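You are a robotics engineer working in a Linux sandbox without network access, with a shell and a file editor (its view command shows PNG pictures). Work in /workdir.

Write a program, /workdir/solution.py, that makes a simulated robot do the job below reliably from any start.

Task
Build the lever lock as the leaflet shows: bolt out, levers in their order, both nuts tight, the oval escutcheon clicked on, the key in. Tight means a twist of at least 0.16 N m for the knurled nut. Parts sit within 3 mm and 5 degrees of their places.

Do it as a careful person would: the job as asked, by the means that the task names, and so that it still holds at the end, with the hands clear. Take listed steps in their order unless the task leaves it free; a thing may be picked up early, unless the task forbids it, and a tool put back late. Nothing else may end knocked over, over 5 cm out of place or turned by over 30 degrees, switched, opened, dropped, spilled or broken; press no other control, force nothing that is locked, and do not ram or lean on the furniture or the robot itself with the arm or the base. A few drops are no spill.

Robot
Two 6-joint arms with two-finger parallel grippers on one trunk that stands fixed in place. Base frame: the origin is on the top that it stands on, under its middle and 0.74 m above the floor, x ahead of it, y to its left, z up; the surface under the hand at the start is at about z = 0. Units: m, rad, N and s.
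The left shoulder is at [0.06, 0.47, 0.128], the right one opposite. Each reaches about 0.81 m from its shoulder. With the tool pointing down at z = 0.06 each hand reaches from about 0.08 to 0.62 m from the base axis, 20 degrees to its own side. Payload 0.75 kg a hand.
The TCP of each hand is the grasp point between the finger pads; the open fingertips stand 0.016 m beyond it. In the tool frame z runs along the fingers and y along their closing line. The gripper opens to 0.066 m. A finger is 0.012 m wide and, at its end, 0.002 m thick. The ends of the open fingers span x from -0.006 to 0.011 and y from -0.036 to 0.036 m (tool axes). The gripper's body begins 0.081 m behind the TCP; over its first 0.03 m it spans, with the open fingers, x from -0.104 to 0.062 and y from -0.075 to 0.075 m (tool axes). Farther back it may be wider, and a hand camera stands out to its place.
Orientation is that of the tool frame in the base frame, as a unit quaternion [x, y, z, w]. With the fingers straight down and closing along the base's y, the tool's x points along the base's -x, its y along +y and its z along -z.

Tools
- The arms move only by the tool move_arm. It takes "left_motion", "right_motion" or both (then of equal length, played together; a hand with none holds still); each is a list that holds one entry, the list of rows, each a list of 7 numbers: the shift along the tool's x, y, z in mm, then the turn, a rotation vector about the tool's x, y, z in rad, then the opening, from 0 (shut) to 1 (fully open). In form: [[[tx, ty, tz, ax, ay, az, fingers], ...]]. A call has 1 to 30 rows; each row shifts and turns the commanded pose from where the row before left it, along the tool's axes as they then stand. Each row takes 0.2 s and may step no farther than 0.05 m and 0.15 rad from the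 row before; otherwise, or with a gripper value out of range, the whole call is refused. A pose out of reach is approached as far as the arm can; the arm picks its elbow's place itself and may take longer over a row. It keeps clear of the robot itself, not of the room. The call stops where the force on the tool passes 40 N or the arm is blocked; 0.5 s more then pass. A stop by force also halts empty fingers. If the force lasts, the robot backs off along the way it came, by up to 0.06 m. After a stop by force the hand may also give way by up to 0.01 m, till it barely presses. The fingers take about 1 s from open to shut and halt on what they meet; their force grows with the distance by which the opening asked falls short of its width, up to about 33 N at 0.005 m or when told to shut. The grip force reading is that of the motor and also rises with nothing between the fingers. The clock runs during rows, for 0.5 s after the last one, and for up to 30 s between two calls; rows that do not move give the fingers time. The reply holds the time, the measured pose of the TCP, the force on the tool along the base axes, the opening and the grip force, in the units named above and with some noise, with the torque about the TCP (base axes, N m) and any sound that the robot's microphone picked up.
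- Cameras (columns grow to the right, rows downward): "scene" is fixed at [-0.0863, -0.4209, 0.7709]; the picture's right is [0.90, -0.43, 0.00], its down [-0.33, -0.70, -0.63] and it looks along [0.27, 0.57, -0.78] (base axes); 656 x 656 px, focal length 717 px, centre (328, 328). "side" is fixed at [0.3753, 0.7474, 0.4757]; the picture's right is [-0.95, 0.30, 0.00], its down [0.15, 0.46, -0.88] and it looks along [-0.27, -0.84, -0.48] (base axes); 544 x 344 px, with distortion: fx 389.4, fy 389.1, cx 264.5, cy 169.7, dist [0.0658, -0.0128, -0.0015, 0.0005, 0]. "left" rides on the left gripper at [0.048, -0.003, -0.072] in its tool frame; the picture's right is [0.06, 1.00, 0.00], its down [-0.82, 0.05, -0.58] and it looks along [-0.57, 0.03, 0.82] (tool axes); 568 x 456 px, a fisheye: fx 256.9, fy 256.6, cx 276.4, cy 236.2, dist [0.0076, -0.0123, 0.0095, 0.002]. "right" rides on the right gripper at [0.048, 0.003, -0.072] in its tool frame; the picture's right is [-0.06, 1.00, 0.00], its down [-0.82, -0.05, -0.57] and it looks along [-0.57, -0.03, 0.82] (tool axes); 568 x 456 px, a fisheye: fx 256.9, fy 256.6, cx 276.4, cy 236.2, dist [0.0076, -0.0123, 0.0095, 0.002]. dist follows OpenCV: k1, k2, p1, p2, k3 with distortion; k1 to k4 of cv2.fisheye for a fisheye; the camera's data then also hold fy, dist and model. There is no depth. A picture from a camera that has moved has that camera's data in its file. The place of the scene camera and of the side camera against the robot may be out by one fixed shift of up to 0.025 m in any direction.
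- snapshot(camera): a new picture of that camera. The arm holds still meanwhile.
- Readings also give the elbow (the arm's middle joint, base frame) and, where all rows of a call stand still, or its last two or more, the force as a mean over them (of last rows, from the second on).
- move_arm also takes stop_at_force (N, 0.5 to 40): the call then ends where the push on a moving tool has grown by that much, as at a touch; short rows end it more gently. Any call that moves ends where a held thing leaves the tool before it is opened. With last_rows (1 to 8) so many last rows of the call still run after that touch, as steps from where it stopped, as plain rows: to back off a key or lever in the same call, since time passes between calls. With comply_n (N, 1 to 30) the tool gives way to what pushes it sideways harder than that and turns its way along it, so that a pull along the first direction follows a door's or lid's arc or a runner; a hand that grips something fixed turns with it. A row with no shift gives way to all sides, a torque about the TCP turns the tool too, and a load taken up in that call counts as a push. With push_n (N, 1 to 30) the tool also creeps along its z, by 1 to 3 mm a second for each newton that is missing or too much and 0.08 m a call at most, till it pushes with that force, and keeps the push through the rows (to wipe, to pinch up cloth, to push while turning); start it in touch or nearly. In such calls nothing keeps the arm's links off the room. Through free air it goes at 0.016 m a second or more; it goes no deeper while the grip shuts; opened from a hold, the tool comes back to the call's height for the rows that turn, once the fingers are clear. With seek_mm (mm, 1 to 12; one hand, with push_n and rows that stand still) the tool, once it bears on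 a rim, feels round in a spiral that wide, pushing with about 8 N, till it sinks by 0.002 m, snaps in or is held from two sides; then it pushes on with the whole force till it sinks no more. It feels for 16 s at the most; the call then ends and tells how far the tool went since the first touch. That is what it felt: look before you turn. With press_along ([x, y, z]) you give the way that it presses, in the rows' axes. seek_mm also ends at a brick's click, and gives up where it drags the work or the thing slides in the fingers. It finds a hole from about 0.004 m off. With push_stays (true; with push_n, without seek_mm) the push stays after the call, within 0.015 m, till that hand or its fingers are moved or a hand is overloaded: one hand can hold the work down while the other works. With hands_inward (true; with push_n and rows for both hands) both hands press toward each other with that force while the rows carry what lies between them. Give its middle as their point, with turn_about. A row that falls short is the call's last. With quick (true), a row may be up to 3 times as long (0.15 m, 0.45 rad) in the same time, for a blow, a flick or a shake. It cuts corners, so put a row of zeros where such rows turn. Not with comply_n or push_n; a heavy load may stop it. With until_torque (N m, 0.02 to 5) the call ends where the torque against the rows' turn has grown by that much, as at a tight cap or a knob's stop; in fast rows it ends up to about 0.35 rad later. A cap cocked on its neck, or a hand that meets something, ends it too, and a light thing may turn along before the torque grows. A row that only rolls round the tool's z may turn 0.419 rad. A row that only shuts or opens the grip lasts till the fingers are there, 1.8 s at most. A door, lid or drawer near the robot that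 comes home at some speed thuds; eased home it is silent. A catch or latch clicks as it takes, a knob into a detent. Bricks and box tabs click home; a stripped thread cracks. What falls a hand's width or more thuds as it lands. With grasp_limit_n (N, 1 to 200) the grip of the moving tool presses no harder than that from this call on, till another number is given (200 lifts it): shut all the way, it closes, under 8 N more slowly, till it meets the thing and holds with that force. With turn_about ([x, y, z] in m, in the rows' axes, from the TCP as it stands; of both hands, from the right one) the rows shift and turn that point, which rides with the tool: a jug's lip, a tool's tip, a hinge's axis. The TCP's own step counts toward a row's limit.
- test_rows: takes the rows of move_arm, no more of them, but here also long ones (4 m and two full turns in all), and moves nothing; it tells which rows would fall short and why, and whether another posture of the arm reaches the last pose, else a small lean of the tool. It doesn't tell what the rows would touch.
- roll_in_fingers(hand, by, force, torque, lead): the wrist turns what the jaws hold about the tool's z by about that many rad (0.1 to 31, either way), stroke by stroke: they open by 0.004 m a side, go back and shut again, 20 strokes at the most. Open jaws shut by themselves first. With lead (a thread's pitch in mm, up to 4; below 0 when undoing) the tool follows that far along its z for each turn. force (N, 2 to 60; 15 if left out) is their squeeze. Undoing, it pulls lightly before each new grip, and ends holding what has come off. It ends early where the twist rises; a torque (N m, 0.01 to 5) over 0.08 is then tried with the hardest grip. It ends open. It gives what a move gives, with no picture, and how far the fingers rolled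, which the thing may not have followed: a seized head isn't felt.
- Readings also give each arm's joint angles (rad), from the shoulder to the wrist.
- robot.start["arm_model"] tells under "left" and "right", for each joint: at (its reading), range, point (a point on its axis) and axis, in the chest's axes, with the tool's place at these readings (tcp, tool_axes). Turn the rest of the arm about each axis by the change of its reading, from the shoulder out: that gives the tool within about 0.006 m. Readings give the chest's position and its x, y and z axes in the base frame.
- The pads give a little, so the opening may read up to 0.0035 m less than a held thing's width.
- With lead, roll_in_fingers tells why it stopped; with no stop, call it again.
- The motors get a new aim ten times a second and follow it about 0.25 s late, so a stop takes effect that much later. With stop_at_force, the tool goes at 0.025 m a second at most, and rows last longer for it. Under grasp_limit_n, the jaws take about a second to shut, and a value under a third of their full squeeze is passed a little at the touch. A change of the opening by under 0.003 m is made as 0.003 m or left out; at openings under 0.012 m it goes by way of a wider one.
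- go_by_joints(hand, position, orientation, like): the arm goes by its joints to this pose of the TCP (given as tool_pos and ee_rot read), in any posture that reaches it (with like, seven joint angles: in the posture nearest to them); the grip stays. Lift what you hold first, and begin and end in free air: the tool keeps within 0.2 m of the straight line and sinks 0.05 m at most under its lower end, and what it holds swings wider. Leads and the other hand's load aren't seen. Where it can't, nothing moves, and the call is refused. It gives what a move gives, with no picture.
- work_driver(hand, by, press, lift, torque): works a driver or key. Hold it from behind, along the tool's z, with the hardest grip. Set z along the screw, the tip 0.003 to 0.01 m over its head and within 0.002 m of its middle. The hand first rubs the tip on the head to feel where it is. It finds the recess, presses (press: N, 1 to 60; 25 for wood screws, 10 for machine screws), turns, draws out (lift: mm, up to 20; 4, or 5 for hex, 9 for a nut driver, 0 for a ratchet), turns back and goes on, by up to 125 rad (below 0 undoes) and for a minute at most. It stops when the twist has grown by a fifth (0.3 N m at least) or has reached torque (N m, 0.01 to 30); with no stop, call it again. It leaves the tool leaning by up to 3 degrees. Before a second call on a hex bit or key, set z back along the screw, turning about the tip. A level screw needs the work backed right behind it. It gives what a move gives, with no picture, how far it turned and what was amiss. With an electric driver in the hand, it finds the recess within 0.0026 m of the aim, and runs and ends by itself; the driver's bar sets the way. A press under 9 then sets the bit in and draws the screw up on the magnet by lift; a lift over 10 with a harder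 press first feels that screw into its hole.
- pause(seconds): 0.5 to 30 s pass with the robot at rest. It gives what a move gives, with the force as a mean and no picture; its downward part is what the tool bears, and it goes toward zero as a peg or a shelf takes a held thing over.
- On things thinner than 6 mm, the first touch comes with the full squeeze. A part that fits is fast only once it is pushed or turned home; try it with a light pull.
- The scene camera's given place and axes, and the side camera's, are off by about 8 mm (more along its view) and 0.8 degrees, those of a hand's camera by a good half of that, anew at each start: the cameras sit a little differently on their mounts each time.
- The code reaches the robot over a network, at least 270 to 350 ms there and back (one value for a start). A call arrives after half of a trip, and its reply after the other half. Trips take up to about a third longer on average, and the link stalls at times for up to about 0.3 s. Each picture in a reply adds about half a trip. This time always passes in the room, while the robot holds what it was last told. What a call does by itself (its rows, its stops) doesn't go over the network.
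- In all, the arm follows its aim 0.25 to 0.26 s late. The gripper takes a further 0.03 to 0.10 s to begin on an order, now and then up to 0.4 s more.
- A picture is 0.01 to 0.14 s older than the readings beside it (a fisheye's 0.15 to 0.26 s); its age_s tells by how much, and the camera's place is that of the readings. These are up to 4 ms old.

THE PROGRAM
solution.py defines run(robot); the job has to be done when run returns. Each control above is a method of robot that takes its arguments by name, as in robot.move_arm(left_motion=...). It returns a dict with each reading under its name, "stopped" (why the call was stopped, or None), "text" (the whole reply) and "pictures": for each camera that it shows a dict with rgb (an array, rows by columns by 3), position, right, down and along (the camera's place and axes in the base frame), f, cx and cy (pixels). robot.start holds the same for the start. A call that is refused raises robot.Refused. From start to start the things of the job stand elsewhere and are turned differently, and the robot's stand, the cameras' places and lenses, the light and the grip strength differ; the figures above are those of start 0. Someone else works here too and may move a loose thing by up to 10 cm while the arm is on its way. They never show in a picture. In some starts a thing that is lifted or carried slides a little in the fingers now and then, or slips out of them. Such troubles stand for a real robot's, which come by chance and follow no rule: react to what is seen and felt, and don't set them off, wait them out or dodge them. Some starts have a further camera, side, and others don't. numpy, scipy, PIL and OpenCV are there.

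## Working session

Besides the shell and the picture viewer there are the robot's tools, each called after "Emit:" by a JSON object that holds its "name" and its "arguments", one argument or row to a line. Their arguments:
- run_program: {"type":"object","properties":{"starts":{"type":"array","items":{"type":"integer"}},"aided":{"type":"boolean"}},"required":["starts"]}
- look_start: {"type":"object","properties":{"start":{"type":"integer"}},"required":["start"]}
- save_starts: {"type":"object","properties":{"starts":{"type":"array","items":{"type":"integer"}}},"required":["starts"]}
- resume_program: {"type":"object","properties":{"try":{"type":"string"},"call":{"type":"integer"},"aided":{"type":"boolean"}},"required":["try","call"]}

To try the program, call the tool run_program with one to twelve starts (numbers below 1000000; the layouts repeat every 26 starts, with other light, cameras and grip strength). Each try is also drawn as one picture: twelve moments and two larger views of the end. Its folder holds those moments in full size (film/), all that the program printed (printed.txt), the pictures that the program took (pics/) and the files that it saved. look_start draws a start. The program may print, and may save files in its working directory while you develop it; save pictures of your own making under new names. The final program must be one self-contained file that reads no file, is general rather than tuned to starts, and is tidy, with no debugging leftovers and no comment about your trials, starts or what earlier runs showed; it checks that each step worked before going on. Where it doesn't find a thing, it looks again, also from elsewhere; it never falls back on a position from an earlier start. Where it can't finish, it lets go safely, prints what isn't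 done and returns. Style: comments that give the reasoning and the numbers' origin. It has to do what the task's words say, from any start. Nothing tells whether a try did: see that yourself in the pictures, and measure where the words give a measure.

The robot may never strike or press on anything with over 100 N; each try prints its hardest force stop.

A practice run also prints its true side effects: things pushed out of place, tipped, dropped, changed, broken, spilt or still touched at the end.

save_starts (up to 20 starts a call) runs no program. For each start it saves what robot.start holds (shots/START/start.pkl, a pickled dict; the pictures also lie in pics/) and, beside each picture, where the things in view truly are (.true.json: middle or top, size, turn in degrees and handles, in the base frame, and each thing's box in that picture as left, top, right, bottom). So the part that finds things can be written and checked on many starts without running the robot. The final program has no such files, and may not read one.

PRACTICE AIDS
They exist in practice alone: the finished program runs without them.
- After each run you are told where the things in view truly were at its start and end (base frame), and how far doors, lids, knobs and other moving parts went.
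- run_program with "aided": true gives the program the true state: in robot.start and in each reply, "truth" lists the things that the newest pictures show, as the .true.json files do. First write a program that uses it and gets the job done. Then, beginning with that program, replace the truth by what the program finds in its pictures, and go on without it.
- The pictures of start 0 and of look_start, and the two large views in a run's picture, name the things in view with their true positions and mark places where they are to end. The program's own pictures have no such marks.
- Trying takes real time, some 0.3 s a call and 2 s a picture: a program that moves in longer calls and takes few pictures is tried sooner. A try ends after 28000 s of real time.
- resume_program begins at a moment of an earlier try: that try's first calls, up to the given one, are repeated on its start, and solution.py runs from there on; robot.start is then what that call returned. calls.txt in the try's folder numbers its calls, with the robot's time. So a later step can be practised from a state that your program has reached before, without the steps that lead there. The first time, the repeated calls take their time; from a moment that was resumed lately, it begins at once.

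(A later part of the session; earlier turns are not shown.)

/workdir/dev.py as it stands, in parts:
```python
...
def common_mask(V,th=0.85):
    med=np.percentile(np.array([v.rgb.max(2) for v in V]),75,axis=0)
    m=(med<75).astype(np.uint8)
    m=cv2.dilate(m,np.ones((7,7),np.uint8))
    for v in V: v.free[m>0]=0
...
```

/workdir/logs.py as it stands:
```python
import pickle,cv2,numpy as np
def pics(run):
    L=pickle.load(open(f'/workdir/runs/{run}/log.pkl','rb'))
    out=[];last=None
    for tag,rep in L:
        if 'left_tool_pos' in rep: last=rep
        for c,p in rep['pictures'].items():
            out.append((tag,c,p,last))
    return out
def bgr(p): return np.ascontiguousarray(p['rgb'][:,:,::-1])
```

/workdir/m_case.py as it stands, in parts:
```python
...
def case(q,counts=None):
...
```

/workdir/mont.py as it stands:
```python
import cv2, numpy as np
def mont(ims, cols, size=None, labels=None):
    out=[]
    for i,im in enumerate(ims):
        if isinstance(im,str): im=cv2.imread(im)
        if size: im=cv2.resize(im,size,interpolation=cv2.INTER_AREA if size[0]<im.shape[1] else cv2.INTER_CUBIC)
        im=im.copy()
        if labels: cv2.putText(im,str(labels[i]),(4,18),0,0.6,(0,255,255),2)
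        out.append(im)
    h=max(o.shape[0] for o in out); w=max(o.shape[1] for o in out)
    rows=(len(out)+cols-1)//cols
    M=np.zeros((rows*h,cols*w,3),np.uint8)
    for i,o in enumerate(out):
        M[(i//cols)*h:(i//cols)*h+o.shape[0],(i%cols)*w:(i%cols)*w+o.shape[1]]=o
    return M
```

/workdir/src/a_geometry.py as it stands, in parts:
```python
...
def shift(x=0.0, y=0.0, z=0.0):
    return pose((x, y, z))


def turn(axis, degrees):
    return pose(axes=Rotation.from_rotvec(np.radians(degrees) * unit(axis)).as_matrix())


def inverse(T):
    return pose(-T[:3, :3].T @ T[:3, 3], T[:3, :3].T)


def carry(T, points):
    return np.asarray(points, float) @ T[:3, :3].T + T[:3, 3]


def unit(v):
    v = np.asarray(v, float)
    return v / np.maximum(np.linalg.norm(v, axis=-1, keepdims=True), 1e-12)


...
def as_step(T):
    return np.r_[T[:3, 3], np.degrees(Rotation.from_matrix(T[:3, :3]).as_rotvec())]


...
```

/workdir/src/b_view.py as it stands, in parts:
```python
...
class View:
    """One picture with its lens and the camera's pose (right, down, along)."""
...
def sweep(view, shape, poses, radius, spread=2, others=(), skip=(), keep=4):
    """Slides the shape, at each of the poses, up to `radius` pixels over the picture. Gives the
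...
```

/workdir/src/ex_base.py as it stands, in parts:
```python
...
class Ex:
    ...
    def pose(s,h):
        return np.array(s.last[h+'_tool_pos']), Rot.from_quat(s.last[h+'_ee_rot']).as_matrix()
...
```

```bash
cd /workdir; cat > t.py <<'E'
from m_case import *
L=pickle.load(open('runs/006_start13/log.pkl','rb'))
Q,_=pickle.load(open('case_fit3.pkl','rb')); S=case(Q)
P=pics('006_start13'); V=[View(p[2]) for p in P]; common_mask(V[:14])
def tool(rep,h='left'): return pose(1000*np.array(rep[h+'_tool_pos']),Rotation.from_quat(rep[h+'_ee_rot']).as_matrix())
C=shift(211,80,12); k=0; T0=None; Tc=None
cam=None
for tag,rep in L:
    if tag.startswith('step'):
        T=tool(rep); print(tag,as_step(pose(T[:3,3]-T0[:3,3],T[:3,:3]@T0[:3,:3].T)),rep['left_wrist_force'],np.array(rep['left_joint angles'])[[0,1,3,4,5,6]]*1000)
    elif tag=='s':
        v=V[k];k+=1
        if Tc is None:
            T0=tool(last); cam=inverse(T0)@v.pose
            c=sweep(v,S,[C@shift(z=dz)@turn(Z,a) for a in (-4,-2,0,2,4) for dz in (-8,0,8)],36,3)
            Tc=max([fit(S,T,[v],(8,6,4,3,2,1.5)) for s,T in c],key=lambda f:f.support).pose
        f=fit(S,Tc,[v],(3,2,1.5,1.5)); Tc=f.pose
        T=C@inverse(Tc)@v.pose@inverse(cam)
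        if k==1: TT0=T
        print('   TRUE',as_step(pose(T[:3,3]-TT0[:3,3],T[:3,:3]@TT0[:3,:3].T)),round(f.support,2))
    if 'left_tool_pos' in rep: last=rep
ims=[cv2.rotate(bgr(p[2]),cv2.ROTATE_180) for p in P if p[0]=='fing'][:6]+[cv2.rotate(bgr(p[2]),cv2.ROTATE_180) for p in P if p[0]=='other']
cv2.imwrite('v/a.png',mont(ims,3))
print([ (p[3]['left_opening'],p[3]['right_opening'],p[3]['left_finger_force']) for p in P if p[0]=='fing'])
E
python3 t.py
```

```text
   TRUE [0. 0. 0. 0. 0. 0.] 0.69
step01 [-0.4  -0.2  -0.2   0.16  0.   -0.16] [-0.5, 1.3, -0.6] [1143.  286. 1686.   -3. 1175. 2719.]
step01 [-0.4  -0.2  -0.3   0.16  0.   -0.16] [-1.1, 1.9, 0.0] [1143.  286. 1686.   -3. 1175. 2719.]
step01 [-0.4  -0.3  -0.3   0.16  0.   -0.16] [0.1, 1.5, 1.2] [1143.  286. 1686.   -3. 1175. 2719.]
step01 [-0.6  -0.3  -0.8   0.16  0.   -0.32] [-1.8, 3.0, 0.8] [1143.  288. 1686.   -3. 1175. 2719.]
step01 [-0.6  -0.4  -0.8   0.16  0.   -0.32] [-0.7, 2.6, -0.3] [1143.  288. 1684.   -3. 1175. 2719.]
   TRUE [-0.24 -0.66 -1.12  0.37 -0.08 -0.04] 0.66
step01 [-0.4  -0.2  -1.9   0.24  0.08 -0.32] [-1.6, 2.3, 0.1] [1143.  290. 1684.   -3. 1176. 2717.]
step01 [-0.3  -0.3  -1.8   0.24  0.08 -0.32] [-0.9, 2.0, -0.5] [1143.  290. 1684.   -3. 1176. 2717.]
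step01 [-0.3  -0.3  -2.3   0.32  0.16 -0.49] [-1.3, 2.9, -1.3] [1143.  291. 1682.   -3. 1176. 2714.]
step01 [-0.2  -0.5  -2.3   0.32  0.16 -0.49] [-2.1, 2.8, 0.1] [1143.  291. 1682.   -3. 1176. 2714.]
step01 [-0.1  -0.5  -2.2   0.32  0.16 -0.57] [-1.0, 1.2, -0.9] [1143.  291. 1682.   -3. 1176. 2712.]
   TRUE [ 0.52 -2.2  -2.85  1.75  0.51 -0.17] 0.72
step0-1 [ 0.   -0.6  -2.1   0.32  0.16 -0.57] [-1.8, 0.9, -0.5] [1143.  293. 1682.   -3. 1176. 2712.]
step0-1 [ 0.1  -0.7  -2.1   0.32  0.16 -0.57] [-0.2, 1.3, 0.0] [1143.  293. 1681.   -3. 1176. 2712.]
step0-1 [ 0.1  -0.9  -1.6   0.32  0.16 -0.49] [-1.0, 0.6, 0.2] [1143.  293. 1681.   -3. 1176. 2712.]
step0-1 [ 0.1  -1.   -1.6   0.32  0.16 -0.49] [-1.8, 0.7, -0.4] [1143.  293. 1681.   -3. 1176. 2712.]
step0-1 [ 0.1  -1.1  -1.6   0.32  0.16 -0.57] [-0.7, 1.6, -0.2] [1143.  293. 1681.   -3. 1176. 2712.]
   TRUE [ 1.75 -2.95 -3.26  2.16  1.39 -0.12] 0.71
step0-1 [ 0.1  -1.2  -1.6   0.32  0.16 -0.57] [0.3, 1.4, 0.6] [1143.  293. 1681.   -3. 1176. 2712.]
step0-1 [ 0.1  -1.3  -1.6   0.24  0.25 -0.57] [-0.3, -0.3, 0.0] [1143.  293. 1681.   -3. 1176. 2712.]
step0-1 [ 0.1  -1.2  -1.7   0.24  0.25 -0.57] [0.6, 0.1, 0.4] [1143.  293. 1681.   -3. 1176. 2712.]
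step0-1 [ 0.   -1.2  -1.8   0.32  0.16 -0.57] [0.4, -0.6, -0.2] [1143.  293. 1681.   -2. 1176. 2712.]
step0-1 [-0.1  -1.1  -1.8   0.32  0.16 -0.49] [0.5, 0.1, 1.5] [1143.  293. 1681.   -2. 1176. 2714.]
   TRUE [ 1.46 -3.02 -3.41  2.17  1.34 -0.1 ] 0.72
step11 [-0.2  -1.1  -1.9   0.32  0.16 -0.57] [0.9, -1.1, 0.0] [1143.  293. 1681.   -2. 1176. 2714.]
step11 [-0.4  -1.   -2.    0.32  0.16 -0.57] [1.2, -1.4, 0.2] [1143.  293. 1681.   -2. 1176. 2714.]
step11 [-0.4  -0.9  -2.1   0.32  0.16 -0.57] [1.9, -1.7, 1.1] [1143.  293. 1682.   -2. 1176. 2714.]
step11 [-0.5  -0.9  -2.4   0.32  0.16 -0.57] [1.5, -1.8, 0.2] [1143.  293. 1682.   -2. 1175. 2714.]
step11 [-0.6  -0.7  -2.5   0.32  0.16 -0.57] [0.0, -2.2, 1.3] [1143.  293. 1684.   -2. 1175. 2714.]
   TRUE [ 0.45 -2.21 -3.94  1.85  1.01 -0.17] 0.7
step11 [-1.1   0.2  -3.6   0.48  0.33 -0.57] [1.8, -3.1, 0.5] [1143.  293. 1688.   -2. 1175. 2714.]
step11 [-1.2   0.3  -3.7   0.48  0.33 -0.57] [1.2, -1.9, 0.5] [1143.  291. 1688.   -2. 1173. 2714.]
step11 [-1.5   1.1  -5.    0.57  0.25 -0.65] [0.2, -2.7, -0.5] [1143.  291. 1693.   -2. 1171. 2714.]
step11 [-1.6   1.3  -5.    0.57  0.25 -0.65] [1.9, -3.1, 0.5] [1145.  291. 1695.   -2. 1171. 2714.]
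step11 [-1.7   1.6  -5.3   0.73  0.41 -0.65] [1.5, -3.4, -1.1] [1145.  291. 1695.   -2. 1169. 2714.]
   TRUE [-1.77  0.38 -6.02  1.97  0.28 -0.26] 0.72
step1-1 [-1.9   2.   -5.4   0.73  0.41 -0.65] [1.9, -2.8, 0.0] [1145.  291. 1696.   -2. 1169. 2714.]
step1-1 [-2.    2.1  -5.4   0.73  0.41 -0.65] [1.0, -2.7, -0.6] [1145.  291. 1696.   -2. 1169. 2714.]
step1-1 [-2.    2.2  -5.3   0.73  0.41 -0.65] [1.2, -2.1, 0.1] [1145.  290. 1696.   -2. 1169. 2714.]
step1-1 [-2.1   2.3  -5.3   0.73  0.41 -0.65] [-0.3, 0.3, -0.5] [1145.  290. 1696.   -2. 1171. 2714.]
step1-1 [-2.1   2.2  -5.2   0.73  0.41 -0.65] [-0.2, -0.2, -1.0] [1145.  290. 1696.   -2. 1171. 2714.]
   TRUE [-2.02  0.98 -6.06  1.6   0.16 -0.32] 0.7
step1-1 [-2.1   2.1  -5.    0.73  0.41 -0.65] [-0.9, 0.1, -1.7] [1145.  290. 1696.   -2. 1171. 2714.]
step1-1 [-2.1   2.   -4.9   0.73  0.41 -0.65] [-0.1, 2.3, -0.3] [1145.  290. 1696.   -2. 1171. 2714.]
step1-1 [-2.2   1.9  -4.6   0.57  0.25 -0.65] [-1.0, 1.6, -0.5] [1145.  290. 1696.   -2. 1171. 2714.]
step1-1 [-2.2   1.8  -4.5   0.65  0.33 -0.65] [-0.6, 1.5, -0.6] [1145.  290. 1695.   -2. 1171. 2714.]
step1-1 [-2.3   1.9  -4.3   0.73  0.41 -0.65] [-0.9, 3.1, -0.4] [1145.  290. 1695.   -2. 1173. 2714.]
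   TRUE [-2.16  0.59 -5.32  1.57 -0.02 -0.33] 0.67
step21 [-2.3   1.7  -4.    0.73  0.41 -0.65] [-0.9, 3.4, -1.1] [1145.  290. 1693.   -2. 1175. 2714.]
step21 [-2.4   1.9  -3.6   0.73  0.41 -0.65] [-0.5, 1.3, -0.4] [1145.  290. 1691.   -2. 1178. 2714.]
step21 [-2.2   1.4  -3.2   0.73  0.41 -0.65] [-0.7, 2.7, -1.1] [1145.  290. 1691.   -2. 1178. 2714.]
step21 [-2.2   1.2  -3.    0.65  0.33 -0.65] [-0.2, 1.8, -0.3] [1145.  290. 1689.   -2. 1178. 2714.]
step21 [-2.3   1.3  -2.8   0.73  0.41 -0.65] [-1.2, 1.6, -1.3] [1145.  290. 1689.   -2. 1180. 2714.]
   TRUE [-3.24 -0.83 -5.4   2.75 -1.38 -0.04] 0.86
step21 [-2.3   1.3  -2.6   0.73  0.41 -0.65] [-0.6, 2.3, -0.7] [1145.  290. 1688.   -2. 1182. 2714.]
step21 [-2.5   1.5  -2.4   0.81  0.49 -0.65] [-0.4, 0.6, -0.9] [1145.  290. 1688.   -2. 1183. 2714.]
step21 [-2.5   1.6  -2.2   0.81  0.49 -0.65] [-1.2, 2.6, -1.2] [1145.  290. 1688.   -2. 1185. 2714.]
step21 [-2.6   1.4  -2.1   0.81  0.49 -0.65] [-0.2, 1.1, -0.5] [1147.  290. 1686.   -2. 1185. 2714.]
step21 [-2.7   1.4  -1.9   0.81  0.49 -0.65] [-0.6, 1.7, -1.3] [1147.  290. 1686.   -2. 1187. 2714.]
   TRUE [-3.57 -1.05 -4.14  2.92 -1.45 -0.04] 0.86
step2-1 [-2.6   1.1  -1.6   0.81  0.33 -0.65] [-0.2, 1.1, -0.7] [1147.  290. 1684.   -2. 1187. 2714.]
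step2-1 [-2.5   1.   -1.2   0.73  0.41 -0.65] [0.0, 1.3, -1.6] [1147.  290. 1684.   -2. 1187. 2714.]
step2-1 [-2.5   0.9  -1.1   0.73  0.41 -0.65] [-0.9, -0.1, -1.2] [1147.  290. 1684.   -2. 1187. 2714.]
step2-1 [-2.4   0.6  -1.    0.73  0.41 -0.65] [-0.7, -0.1, -0.5] [1147.  290. 1682.   -2. 1185. 2714.]
step2-1 [-2.4   0.5  -0.9   0.65  0.33 -0.65] [0.7, -0.3, -0.8] [1147.  290. 1682.   -2. 1185. 2714.]
   TRUE [-3.63 -2.03 -3.19  2.83 -1.67 -0.03] 0.86
step2-1 [-2.2  -0.1  -0.9   0.65  0.33 -0.65] [-0.3, 1.0, 0.0] [1147.  290. 1682.   -2. 1185. 2716.]
step2-1 [-1.8  -0.6  -0.8   0.49  0.33 -0.65] [0.5, -0.5, -0.6] [1147.  290. 1682.   -2. 1182. 2716.]
step2-1 [-1.9  -0.6  -0.8   0.49  0.33 -0.65] [0.2, 0.1, 0.4] [1147.  290. 1682.   -2. 1182. 2716.]
step2-1 [-1.7  -0.9  -0.8   0.32  0.16 -0.65] [-1.6, 1.2, 1.2] [1147.  290. 1682.   -2. 1180. 2716.]
step2-1 [-1.8  -1.   -0.8   0.32  0.16 -0.65] [-1.3, 1.1, 0.9] [1147.  290. 1682.   -2. 1180. 2716.]
   TRUE [-3.17 -3.35 -3.22  2.42 -1.76 -0.05] 0.85
[(0.066, 0.066, 0.0), (0.05, 0.066, 0.1), (0.033, 0.066, 0.1), (0.0201, 0.066, 0.1), (0.008, 0.066, 0.1), (0.0, 0.066, 17.6), (0.033, 0.066, 0.1), (0.033, 0.05, 0.1), (0.033, 0.033, 0.0), (0.033, 0.0201, 0.1), (0.033, 0.008, 0.0), (0.033, 0.0, 0.0)]
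```

View /workdir/v/a.png

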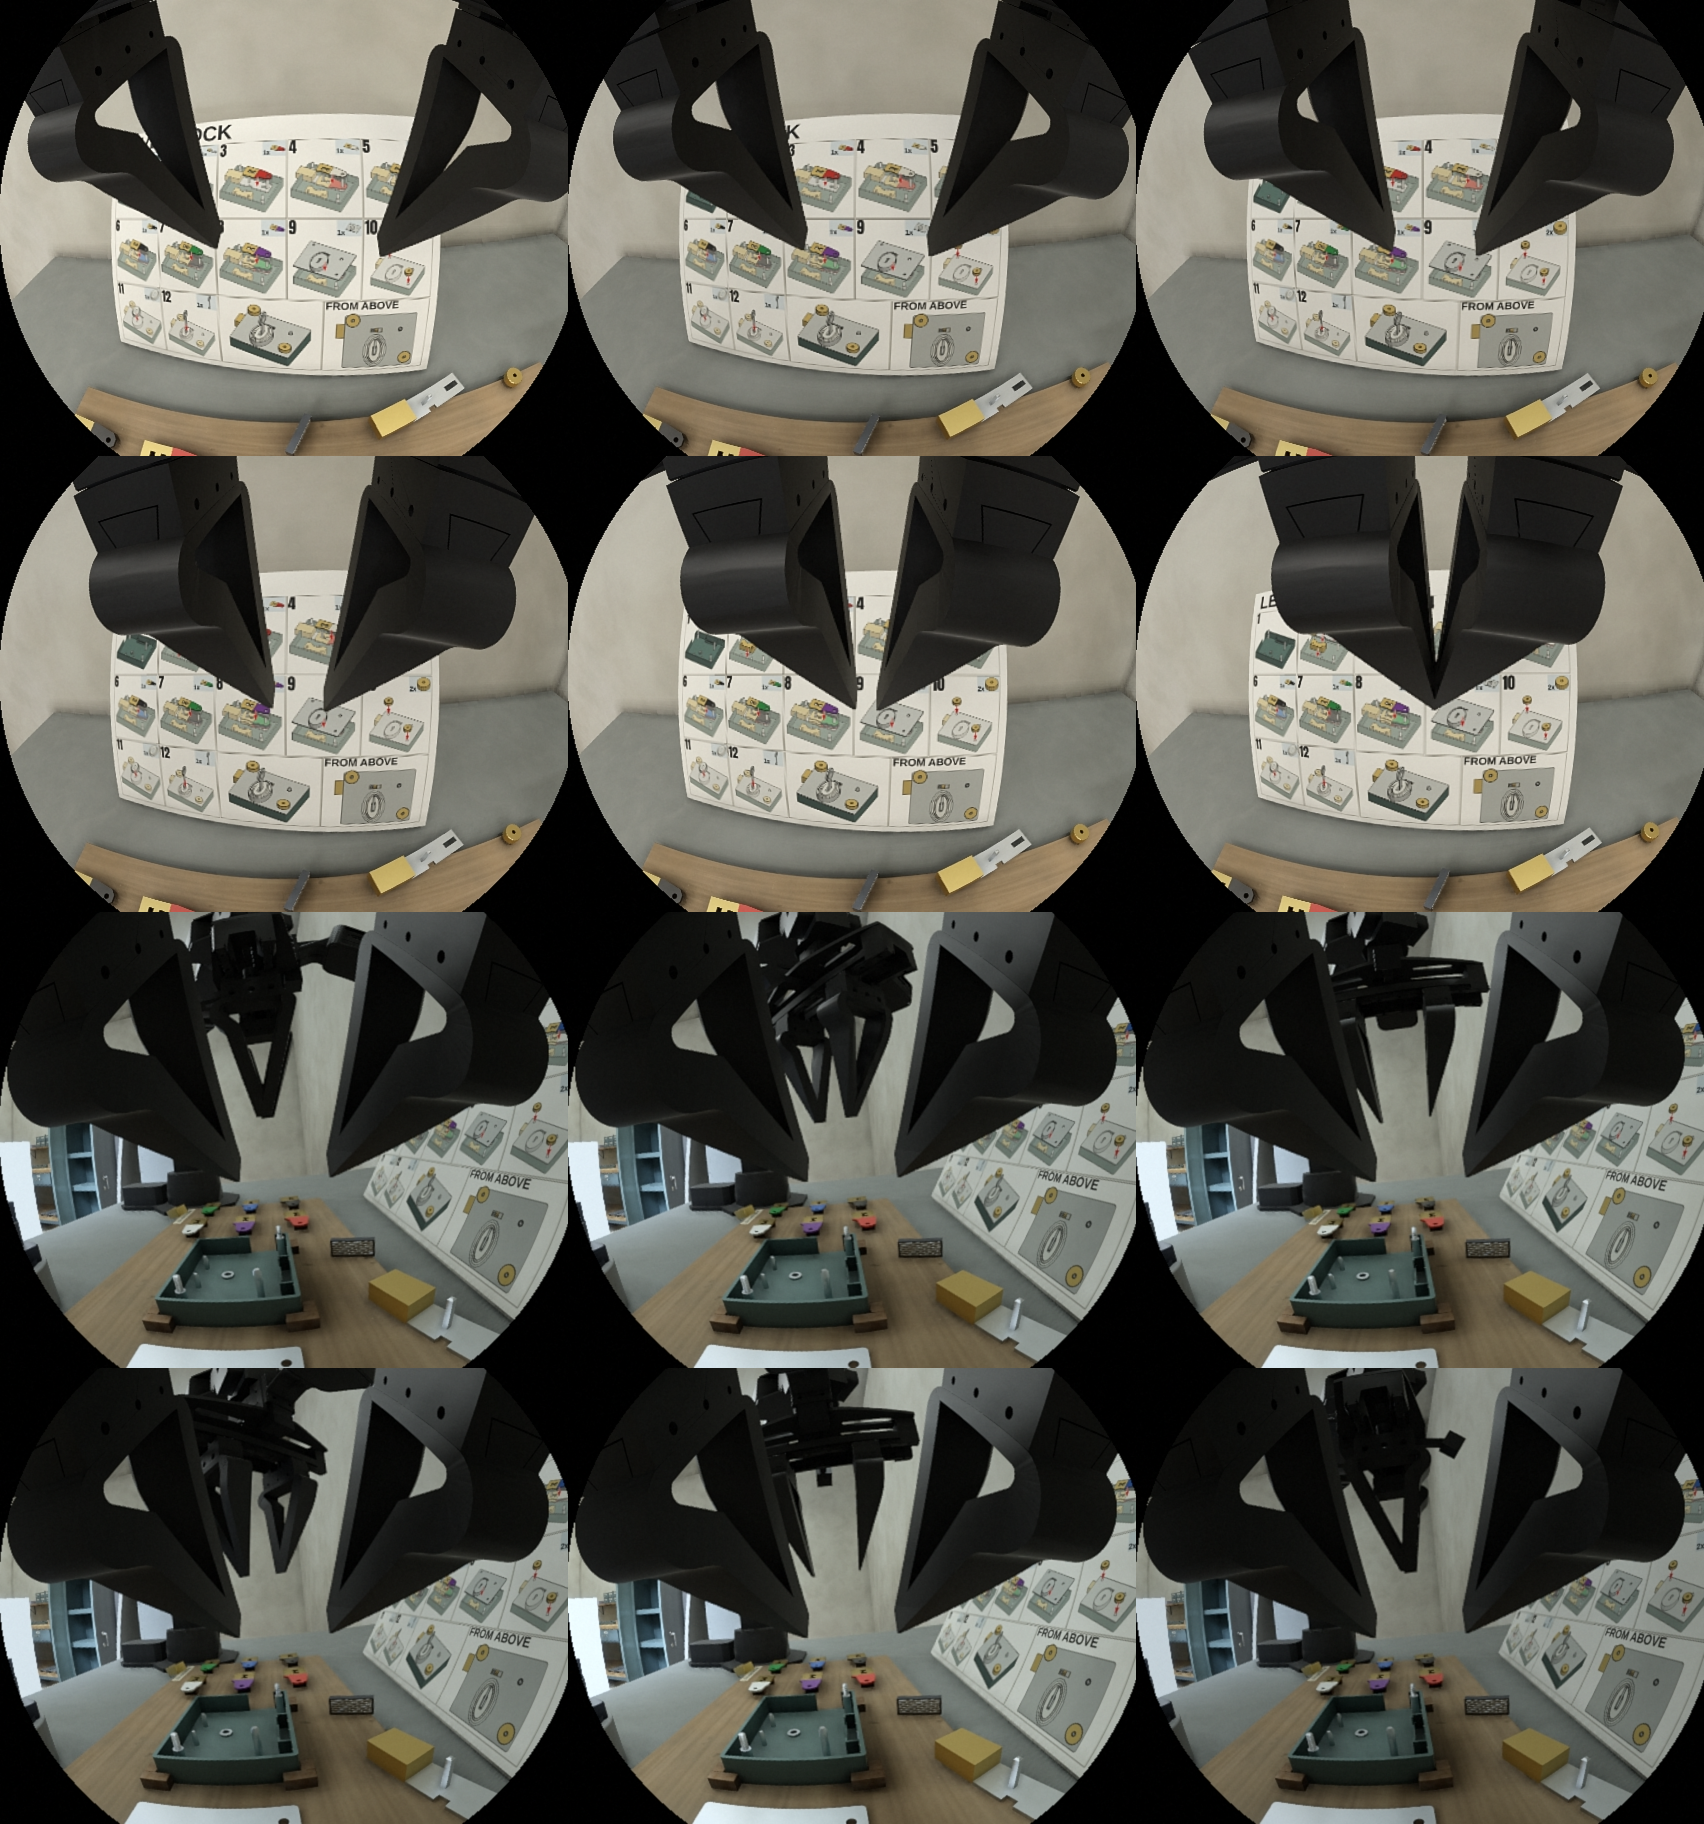

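```bash
cd /workdir; cat > src/c_chain.py <<'E'

# --------------------------------------------------------------------------------------
# Kinematics
# --------------------------------------------------------------------------------------

MOVING = [0, 1, 3, 4, 5, 6]         # the third of the seven joints in the readings is a dummy
DOWN = turn(Y, 180)                 # fingers straight down, closing along y, camera towards -x


class Chain:
    """An arm's six joints as arm_model gives them; joint angles are in radians."""

    def __init__(self, start, hand):
        model = start["arm_model"][hand]
        chest = pose(1000 * np.array(start["chest position"]))
        self.zero = np.array(model["at"])[MOVING]
        self.limits = np.array(model["range"])[MOVING]
        self.points = carry(chest, 1000 * np.array(model["point"])[MOVING])
        self.axes = unit(np.array(model["axis"])[MOVING])
        axes = Rotation.from_matrix(np.array(model["tool_axes"]).T).as_matrix()
        self.tool = chest @ pose(1000 * np.array(model["tcp"]), axes)
        self.skews = np.cross(self.axes[:, None], np.eye(3)).transpose(0, 2, 1)

    def spread(self, q):
        """The tool's pose, and a point on each joint's axis and that axis, at the angles q."""
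        angle = (q - self.zero)[:, None, None]
        turns = np.eye(3) + np.sin(angle) * self.skews + (1 - np.cos(angle)) * self.skews @ self.skews
        R, p = np.eye(3), np.zeros(3)
        points, axes = np.empty((6, 3)), np.empty((6, 3))
        for i in range(6):
            points[i], axes[i] = R @ self.points[i] + p, R @ self.axes[i]
            R = R @ turns[i]
            p = points[i] - R @ self.points[i]
        return pose(p, R) @ self.tool, points, axes

    def forward(self, q):
        return self.spread(q)[0]

    def jacobian(self, q):
        """The tool's pose, and its shift (mm) and turn (rad) in base axes per radian of each joint."""
        T, points, axes = self.spread(q)
        return T, np.vstack([np.cross(axes, T[:3, 3] - points).T, axes.T])

    def solve(self, target, q):
        """The joint angles near q that reach the target, or None."""
        scale = np.r_[1, 1, 1, 200, 200, 200]
        for _ in range(30):
            T, J = self.jacobian(q)
            miss = scale * np.r_[target[:3, 3] - T[:3, 3],
                                 Rotation.from_matrix(target[:3, :3] @ T[:3, :3].T).as_rotvec()]
            if np.abs(miss).max() < 0.005:
                return q
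            J = J * scale[:, None]
            step = np.linalg.solve(J.T @ J + np.eye(6), J.T @ miss)
            q = q + step * min(1, 0.6 / np.abs(step).max())
        return None

E
cat >> dev.py <<'E'
def tool(rep,h='left'): return pose(1000*np.array(rep[h+'_tool_pos']),Rotation.from_quat(rep[h+'_ee_rot']).as_matrix())
def joints(rep,h='left'): return np.array(rep[h+'_joint angles'])[MOVING]
def startof(s): return pickle.load(open(f'/workdir/shots/{s}/start.pkl','rb'))
E
python3 - <<'E'
from dev import *
for run,s in (('005_start2',2),('006_start13',13)):
    st=startof(s); L=pickle.load(open(f'runs/{run}/log.pkl','rb'))
    for h in ('left','right'):
        ch=Chain(st,h); E=[]
        for tag,rep in L:
            if 'left_tool_pos' in rep:
                E.append(as_step(inverse(ch.forward(joints(rep,h)))@tool(rep,h)))
        E=np.array(E); print(h,E.mean(0),E.std(0),np.abs(E).max(0))
        T,p,a=ch.spread(np.zeros(6)); print(p,a,T)
    P=pics(run)
    for tag,c,p,rep in P[:3]+P[-2:]:
        v=View(p); print(c,as_step(inverse(tool(rep,c))@v.pose))
    for c in ('left','right'):
        print('start',as_step(inverse(tool(st,c))@View(st['pictures'][c]).pose))
E
```

```text
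left [-0.   -0.23 -0.23  0.   -0.01 -0.01] [0.23 0.24 0.29 0.06 0.06 0.05] [0.75 0.73 0.94 0.15 0.14 0.15]
[[ 60.1  470.2   79.9 ]
 [ 60.1  470.2  127.9 ]
 [119.65 470.16 427.94]
 [119.69 470.25 627.94]
 [119.72 470.15 727.95]
 [119.71 470.15 832.67]] [[ 0.  0. -1.]
 [-0.  1.  0.]
 [-0.  1.  0.]
 [-0.  0. -1.]
 [-0.  1.  0.]
 [-0.  0. -1.]] [[  1.     0.    -0.   119.65]
 [ -0.     1.    -0.   470.17]
 [  0.     0.     1.   927.69]
 [  0.     0.     0.     1.  ]]
right [ 0.09 -0.1  -0.23 -0.   -0.02  0.  ] [0.31 0.26 0.22 0.05 0.06 0.06] [0.72 0.74 0.84 0.11 0.13 0.18]
[[  60.1  -469.8    79.9 ]
 [  60.1  -469.8   127.9 ]
 [ 119.59 -469.84  427.91]
 [ 119.61 -469.86  627.92]
 [ 119.62 -469.82  727.9 ]
 [ 119.58 -469.82  832.63]] [[ 0.  0.  1.]
 [-0.  1.  0.]
 [-0.  1. -0.]
 [ 0. -0.  1.]
 [-0.  1.  0.]
 [ 0.  0.  1.]] [[   1.     -0.     -0.    119.48]
 [   0.      1.      0.   -469.78]
 [   0.     -0.      1.    927.65]
 [   0.      0.      0.      1.  ]]
left [ 46.56  -3.56 -70.7  -28.13 -26.45  83.57]
left [ 46.2   -3.9  -70.5  -28.14 -26.62  83.57]
left [ 46.61  -1.84 -71.96 -28.12 -26.4   83.61]
right [ 48.     4.1  -70.57 -26.86 -28.57  90.22]
right [ 46.5    3.99 -70.75 -26.79 -28.53  90.27]
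start [ 46.4   -3.59 -71.41 -28.16 -26.5   83.6 ]
start [ 48.68   3.52 -70.91 -26.87 -28.55  90.22]
left [-0.02 -0.09  0.01  0.   -0.    0.01] [0.3  0.24 0.33 0.07 0.07 0.07] [0.85 0.75 0.91 0.18 0.18 0.17]
[[ 59.9  470.1   80.  ]
 [ 59.9  470.1  128.  ]
 [119.44 470.15 428.05]
 [119.44 470.15 628.07]
 [119.43 470.04 728.03]
 [119.46 470.11 832.86]] [[ 0.  0. -1.]
 [ 0.  1.  0.]
 [ 0.  1.  0.]
 [-0.  0. -1.]
 [ 0.  1. -0.]
 [-0.  0. -1.]] [[  1.     0.    -0.   119.4 ]
 [ -0.     1.     0.   470.09]
 [  0.    -0.     1.   927.78]
 [  0.     0.     0.     1.  ]]
right [-0.09  0.   -0.11  0.01 -0.03  0.02] [0.24 0.29 0.27 0.05 0.04 0.05] [0.63 0.63 0.83 0.13 0.14 0.15]
[[  59.9  -469.9    80.  ]
 [  59.9  -469.9   128.  ]
 [ 119.46 -469.92  428.  ]
 [ 119.46 -469.93  628.02]
 [ 119.4  -469.86  728.  ]
 [ 119.41 -469.93  832.72]] [[ 0.  0.  1.]
 [ 0.  1.  0.]
 [ 0.  1. -0.]
 [-0. -0.  1.]
 [-0.  1. -0.]
 [ 0. -0.  1.]] [[   1.     -0.     -0.    119.39]
 [   0.      1.      0.   -469.86]
 [   0.     -0.      1.    927.75]
 [   0.      0.      0.      1.  ]]
left [ 47.51  -1.7  -71.1  -28.1  -26.56  83.78]
left [ 46.9   -2.17 -71.13 -28.13 -26.38  83.58]
left [ 47.49  -1.77 -71.48 -28.07 -26.43  83.62]
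right [ 47.64   1.34 -71.01 -26.89 -28.44  90.16]
right [ 47.58   1.54 -70.93 -26.89 -28.46  90.16]
start [ 48.43  -2.73 -71.17 -28.12 -26.44  83.55]
start [ 46.46   2.54 -70.52 -26.94 -28.56  90.27]
```

```bash
cd /workdir; ls -la . src runs; wc -l src/*.py *.py
```

```text
.:
total 100
drwxr-xr-x  8 agent agent 4096 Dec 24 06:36 .
drwxr-xr-x 22 root  root  4096 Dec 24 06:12 ..
-rw-r--r--  1 agent agent 5144 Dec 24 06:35 cams5.pkl
-rw-r--r--  1 agent agent 2698 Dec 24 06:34 case_fit.pkl
-rw-r--r--  1 agent agent 2688 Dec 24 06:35 case_fit2.pkl
-rw-r--r--  1 agent agent 2688 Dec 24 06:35 case_fit3.pkl
-rw-r--r--  1 agent agent 5628 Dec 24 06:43 dev.py
-rw-r--r--  1 agent agent  351 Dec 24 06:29 logs.py
-rw-r--r--  1 agent agent 2454 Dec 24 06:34 m_case.py
-rw-r--r--  1 agent agent  759 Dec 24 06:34 m_case2.py
-rw-r--r--  1 agent agent  965 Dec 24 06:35 m_case3.py
-rw-r--r--  1 agent agent 5092 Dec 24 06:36 m_parts.py
-rw-r--r--  1 agent agent  663 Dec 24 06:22 mont.py
drwxr-xr-x  2 agent agent 4096 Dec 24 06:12 pics
drwxr-xr-x  6 agent agent 4096 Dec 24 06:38 runs
drwxr-xr-x 31 agent agent 4096 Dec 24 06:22 shots
-rw-r--r--  1 agent agent 3548 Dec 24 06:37 solution.py
drwxr-xr-x  2 agent agent 4096 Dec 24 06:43 src
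drwxr-xr-x  3 agent agent 4096 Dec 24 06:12 start0
-rw-r--r--  1 agent agent 1424 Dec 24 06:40 t.py
-rw-r--r--  1 agent agent  243 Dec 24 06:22 truth.py
drwxr-xr-x  2 agent agent 4096 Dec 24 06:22 v

runs:
total 24
drwxr-xr-x 6 agent agent 4096 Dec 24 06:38 .
drwxr-xr-x 8 agent agent 4096 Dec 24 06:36 ..
drwxr-xr-x 3 agent agent 4096 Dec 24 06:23 003_start4
drwxr-xr-x 4 agent agent 4096 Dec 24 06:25 004_start0
drwxr-xr-x 4 agent agent 4096 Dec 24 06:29 005_start2
drwxr-xr-x 4 agent agent 4096 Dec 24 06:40 006_start13

src:
total 48
drwxr-xr-x 2 agent agent  4096 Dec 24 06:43 .
drwxr-xr-x 8 agent agent  4096 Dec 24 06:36 ..
-rw-r--r-- 1 agent agent  7652 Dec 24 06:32 a_geometry.py
-rw-r--r-- 1 agent agent 10457 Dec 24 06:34 b_view.py
-rw-r--r-- 1 agent agent  2620 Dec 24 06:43 c_chain.py
-rw-r--r-- 1 agent agent   963 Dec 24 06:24 ex1.py
-rw-r--r-- 1 agent agent  2050 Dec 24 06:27 ex2.py
-rw-r--r-- 1 agent agent  1149 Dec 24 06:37 ex3.py
-rw-r--r-- 1 agent agent  2399 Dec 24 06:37 ex_base.py
  189 src/a_geometry.py
  191 src/b_view.py
   57 src/c_chain.py
   22 src/ex1.py
   44 src/ex2.py
   31 src/ex3.py
   55 src/ex_base.py
   99 dev.py
   10 logs.py
   35 m_case.py
   16 m_case2.py
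   23 m_case3.py
   66 m_parts.py
   15 mont.py
   86 solution.py
   24 t.py
    7 truth.py
  970 total
```

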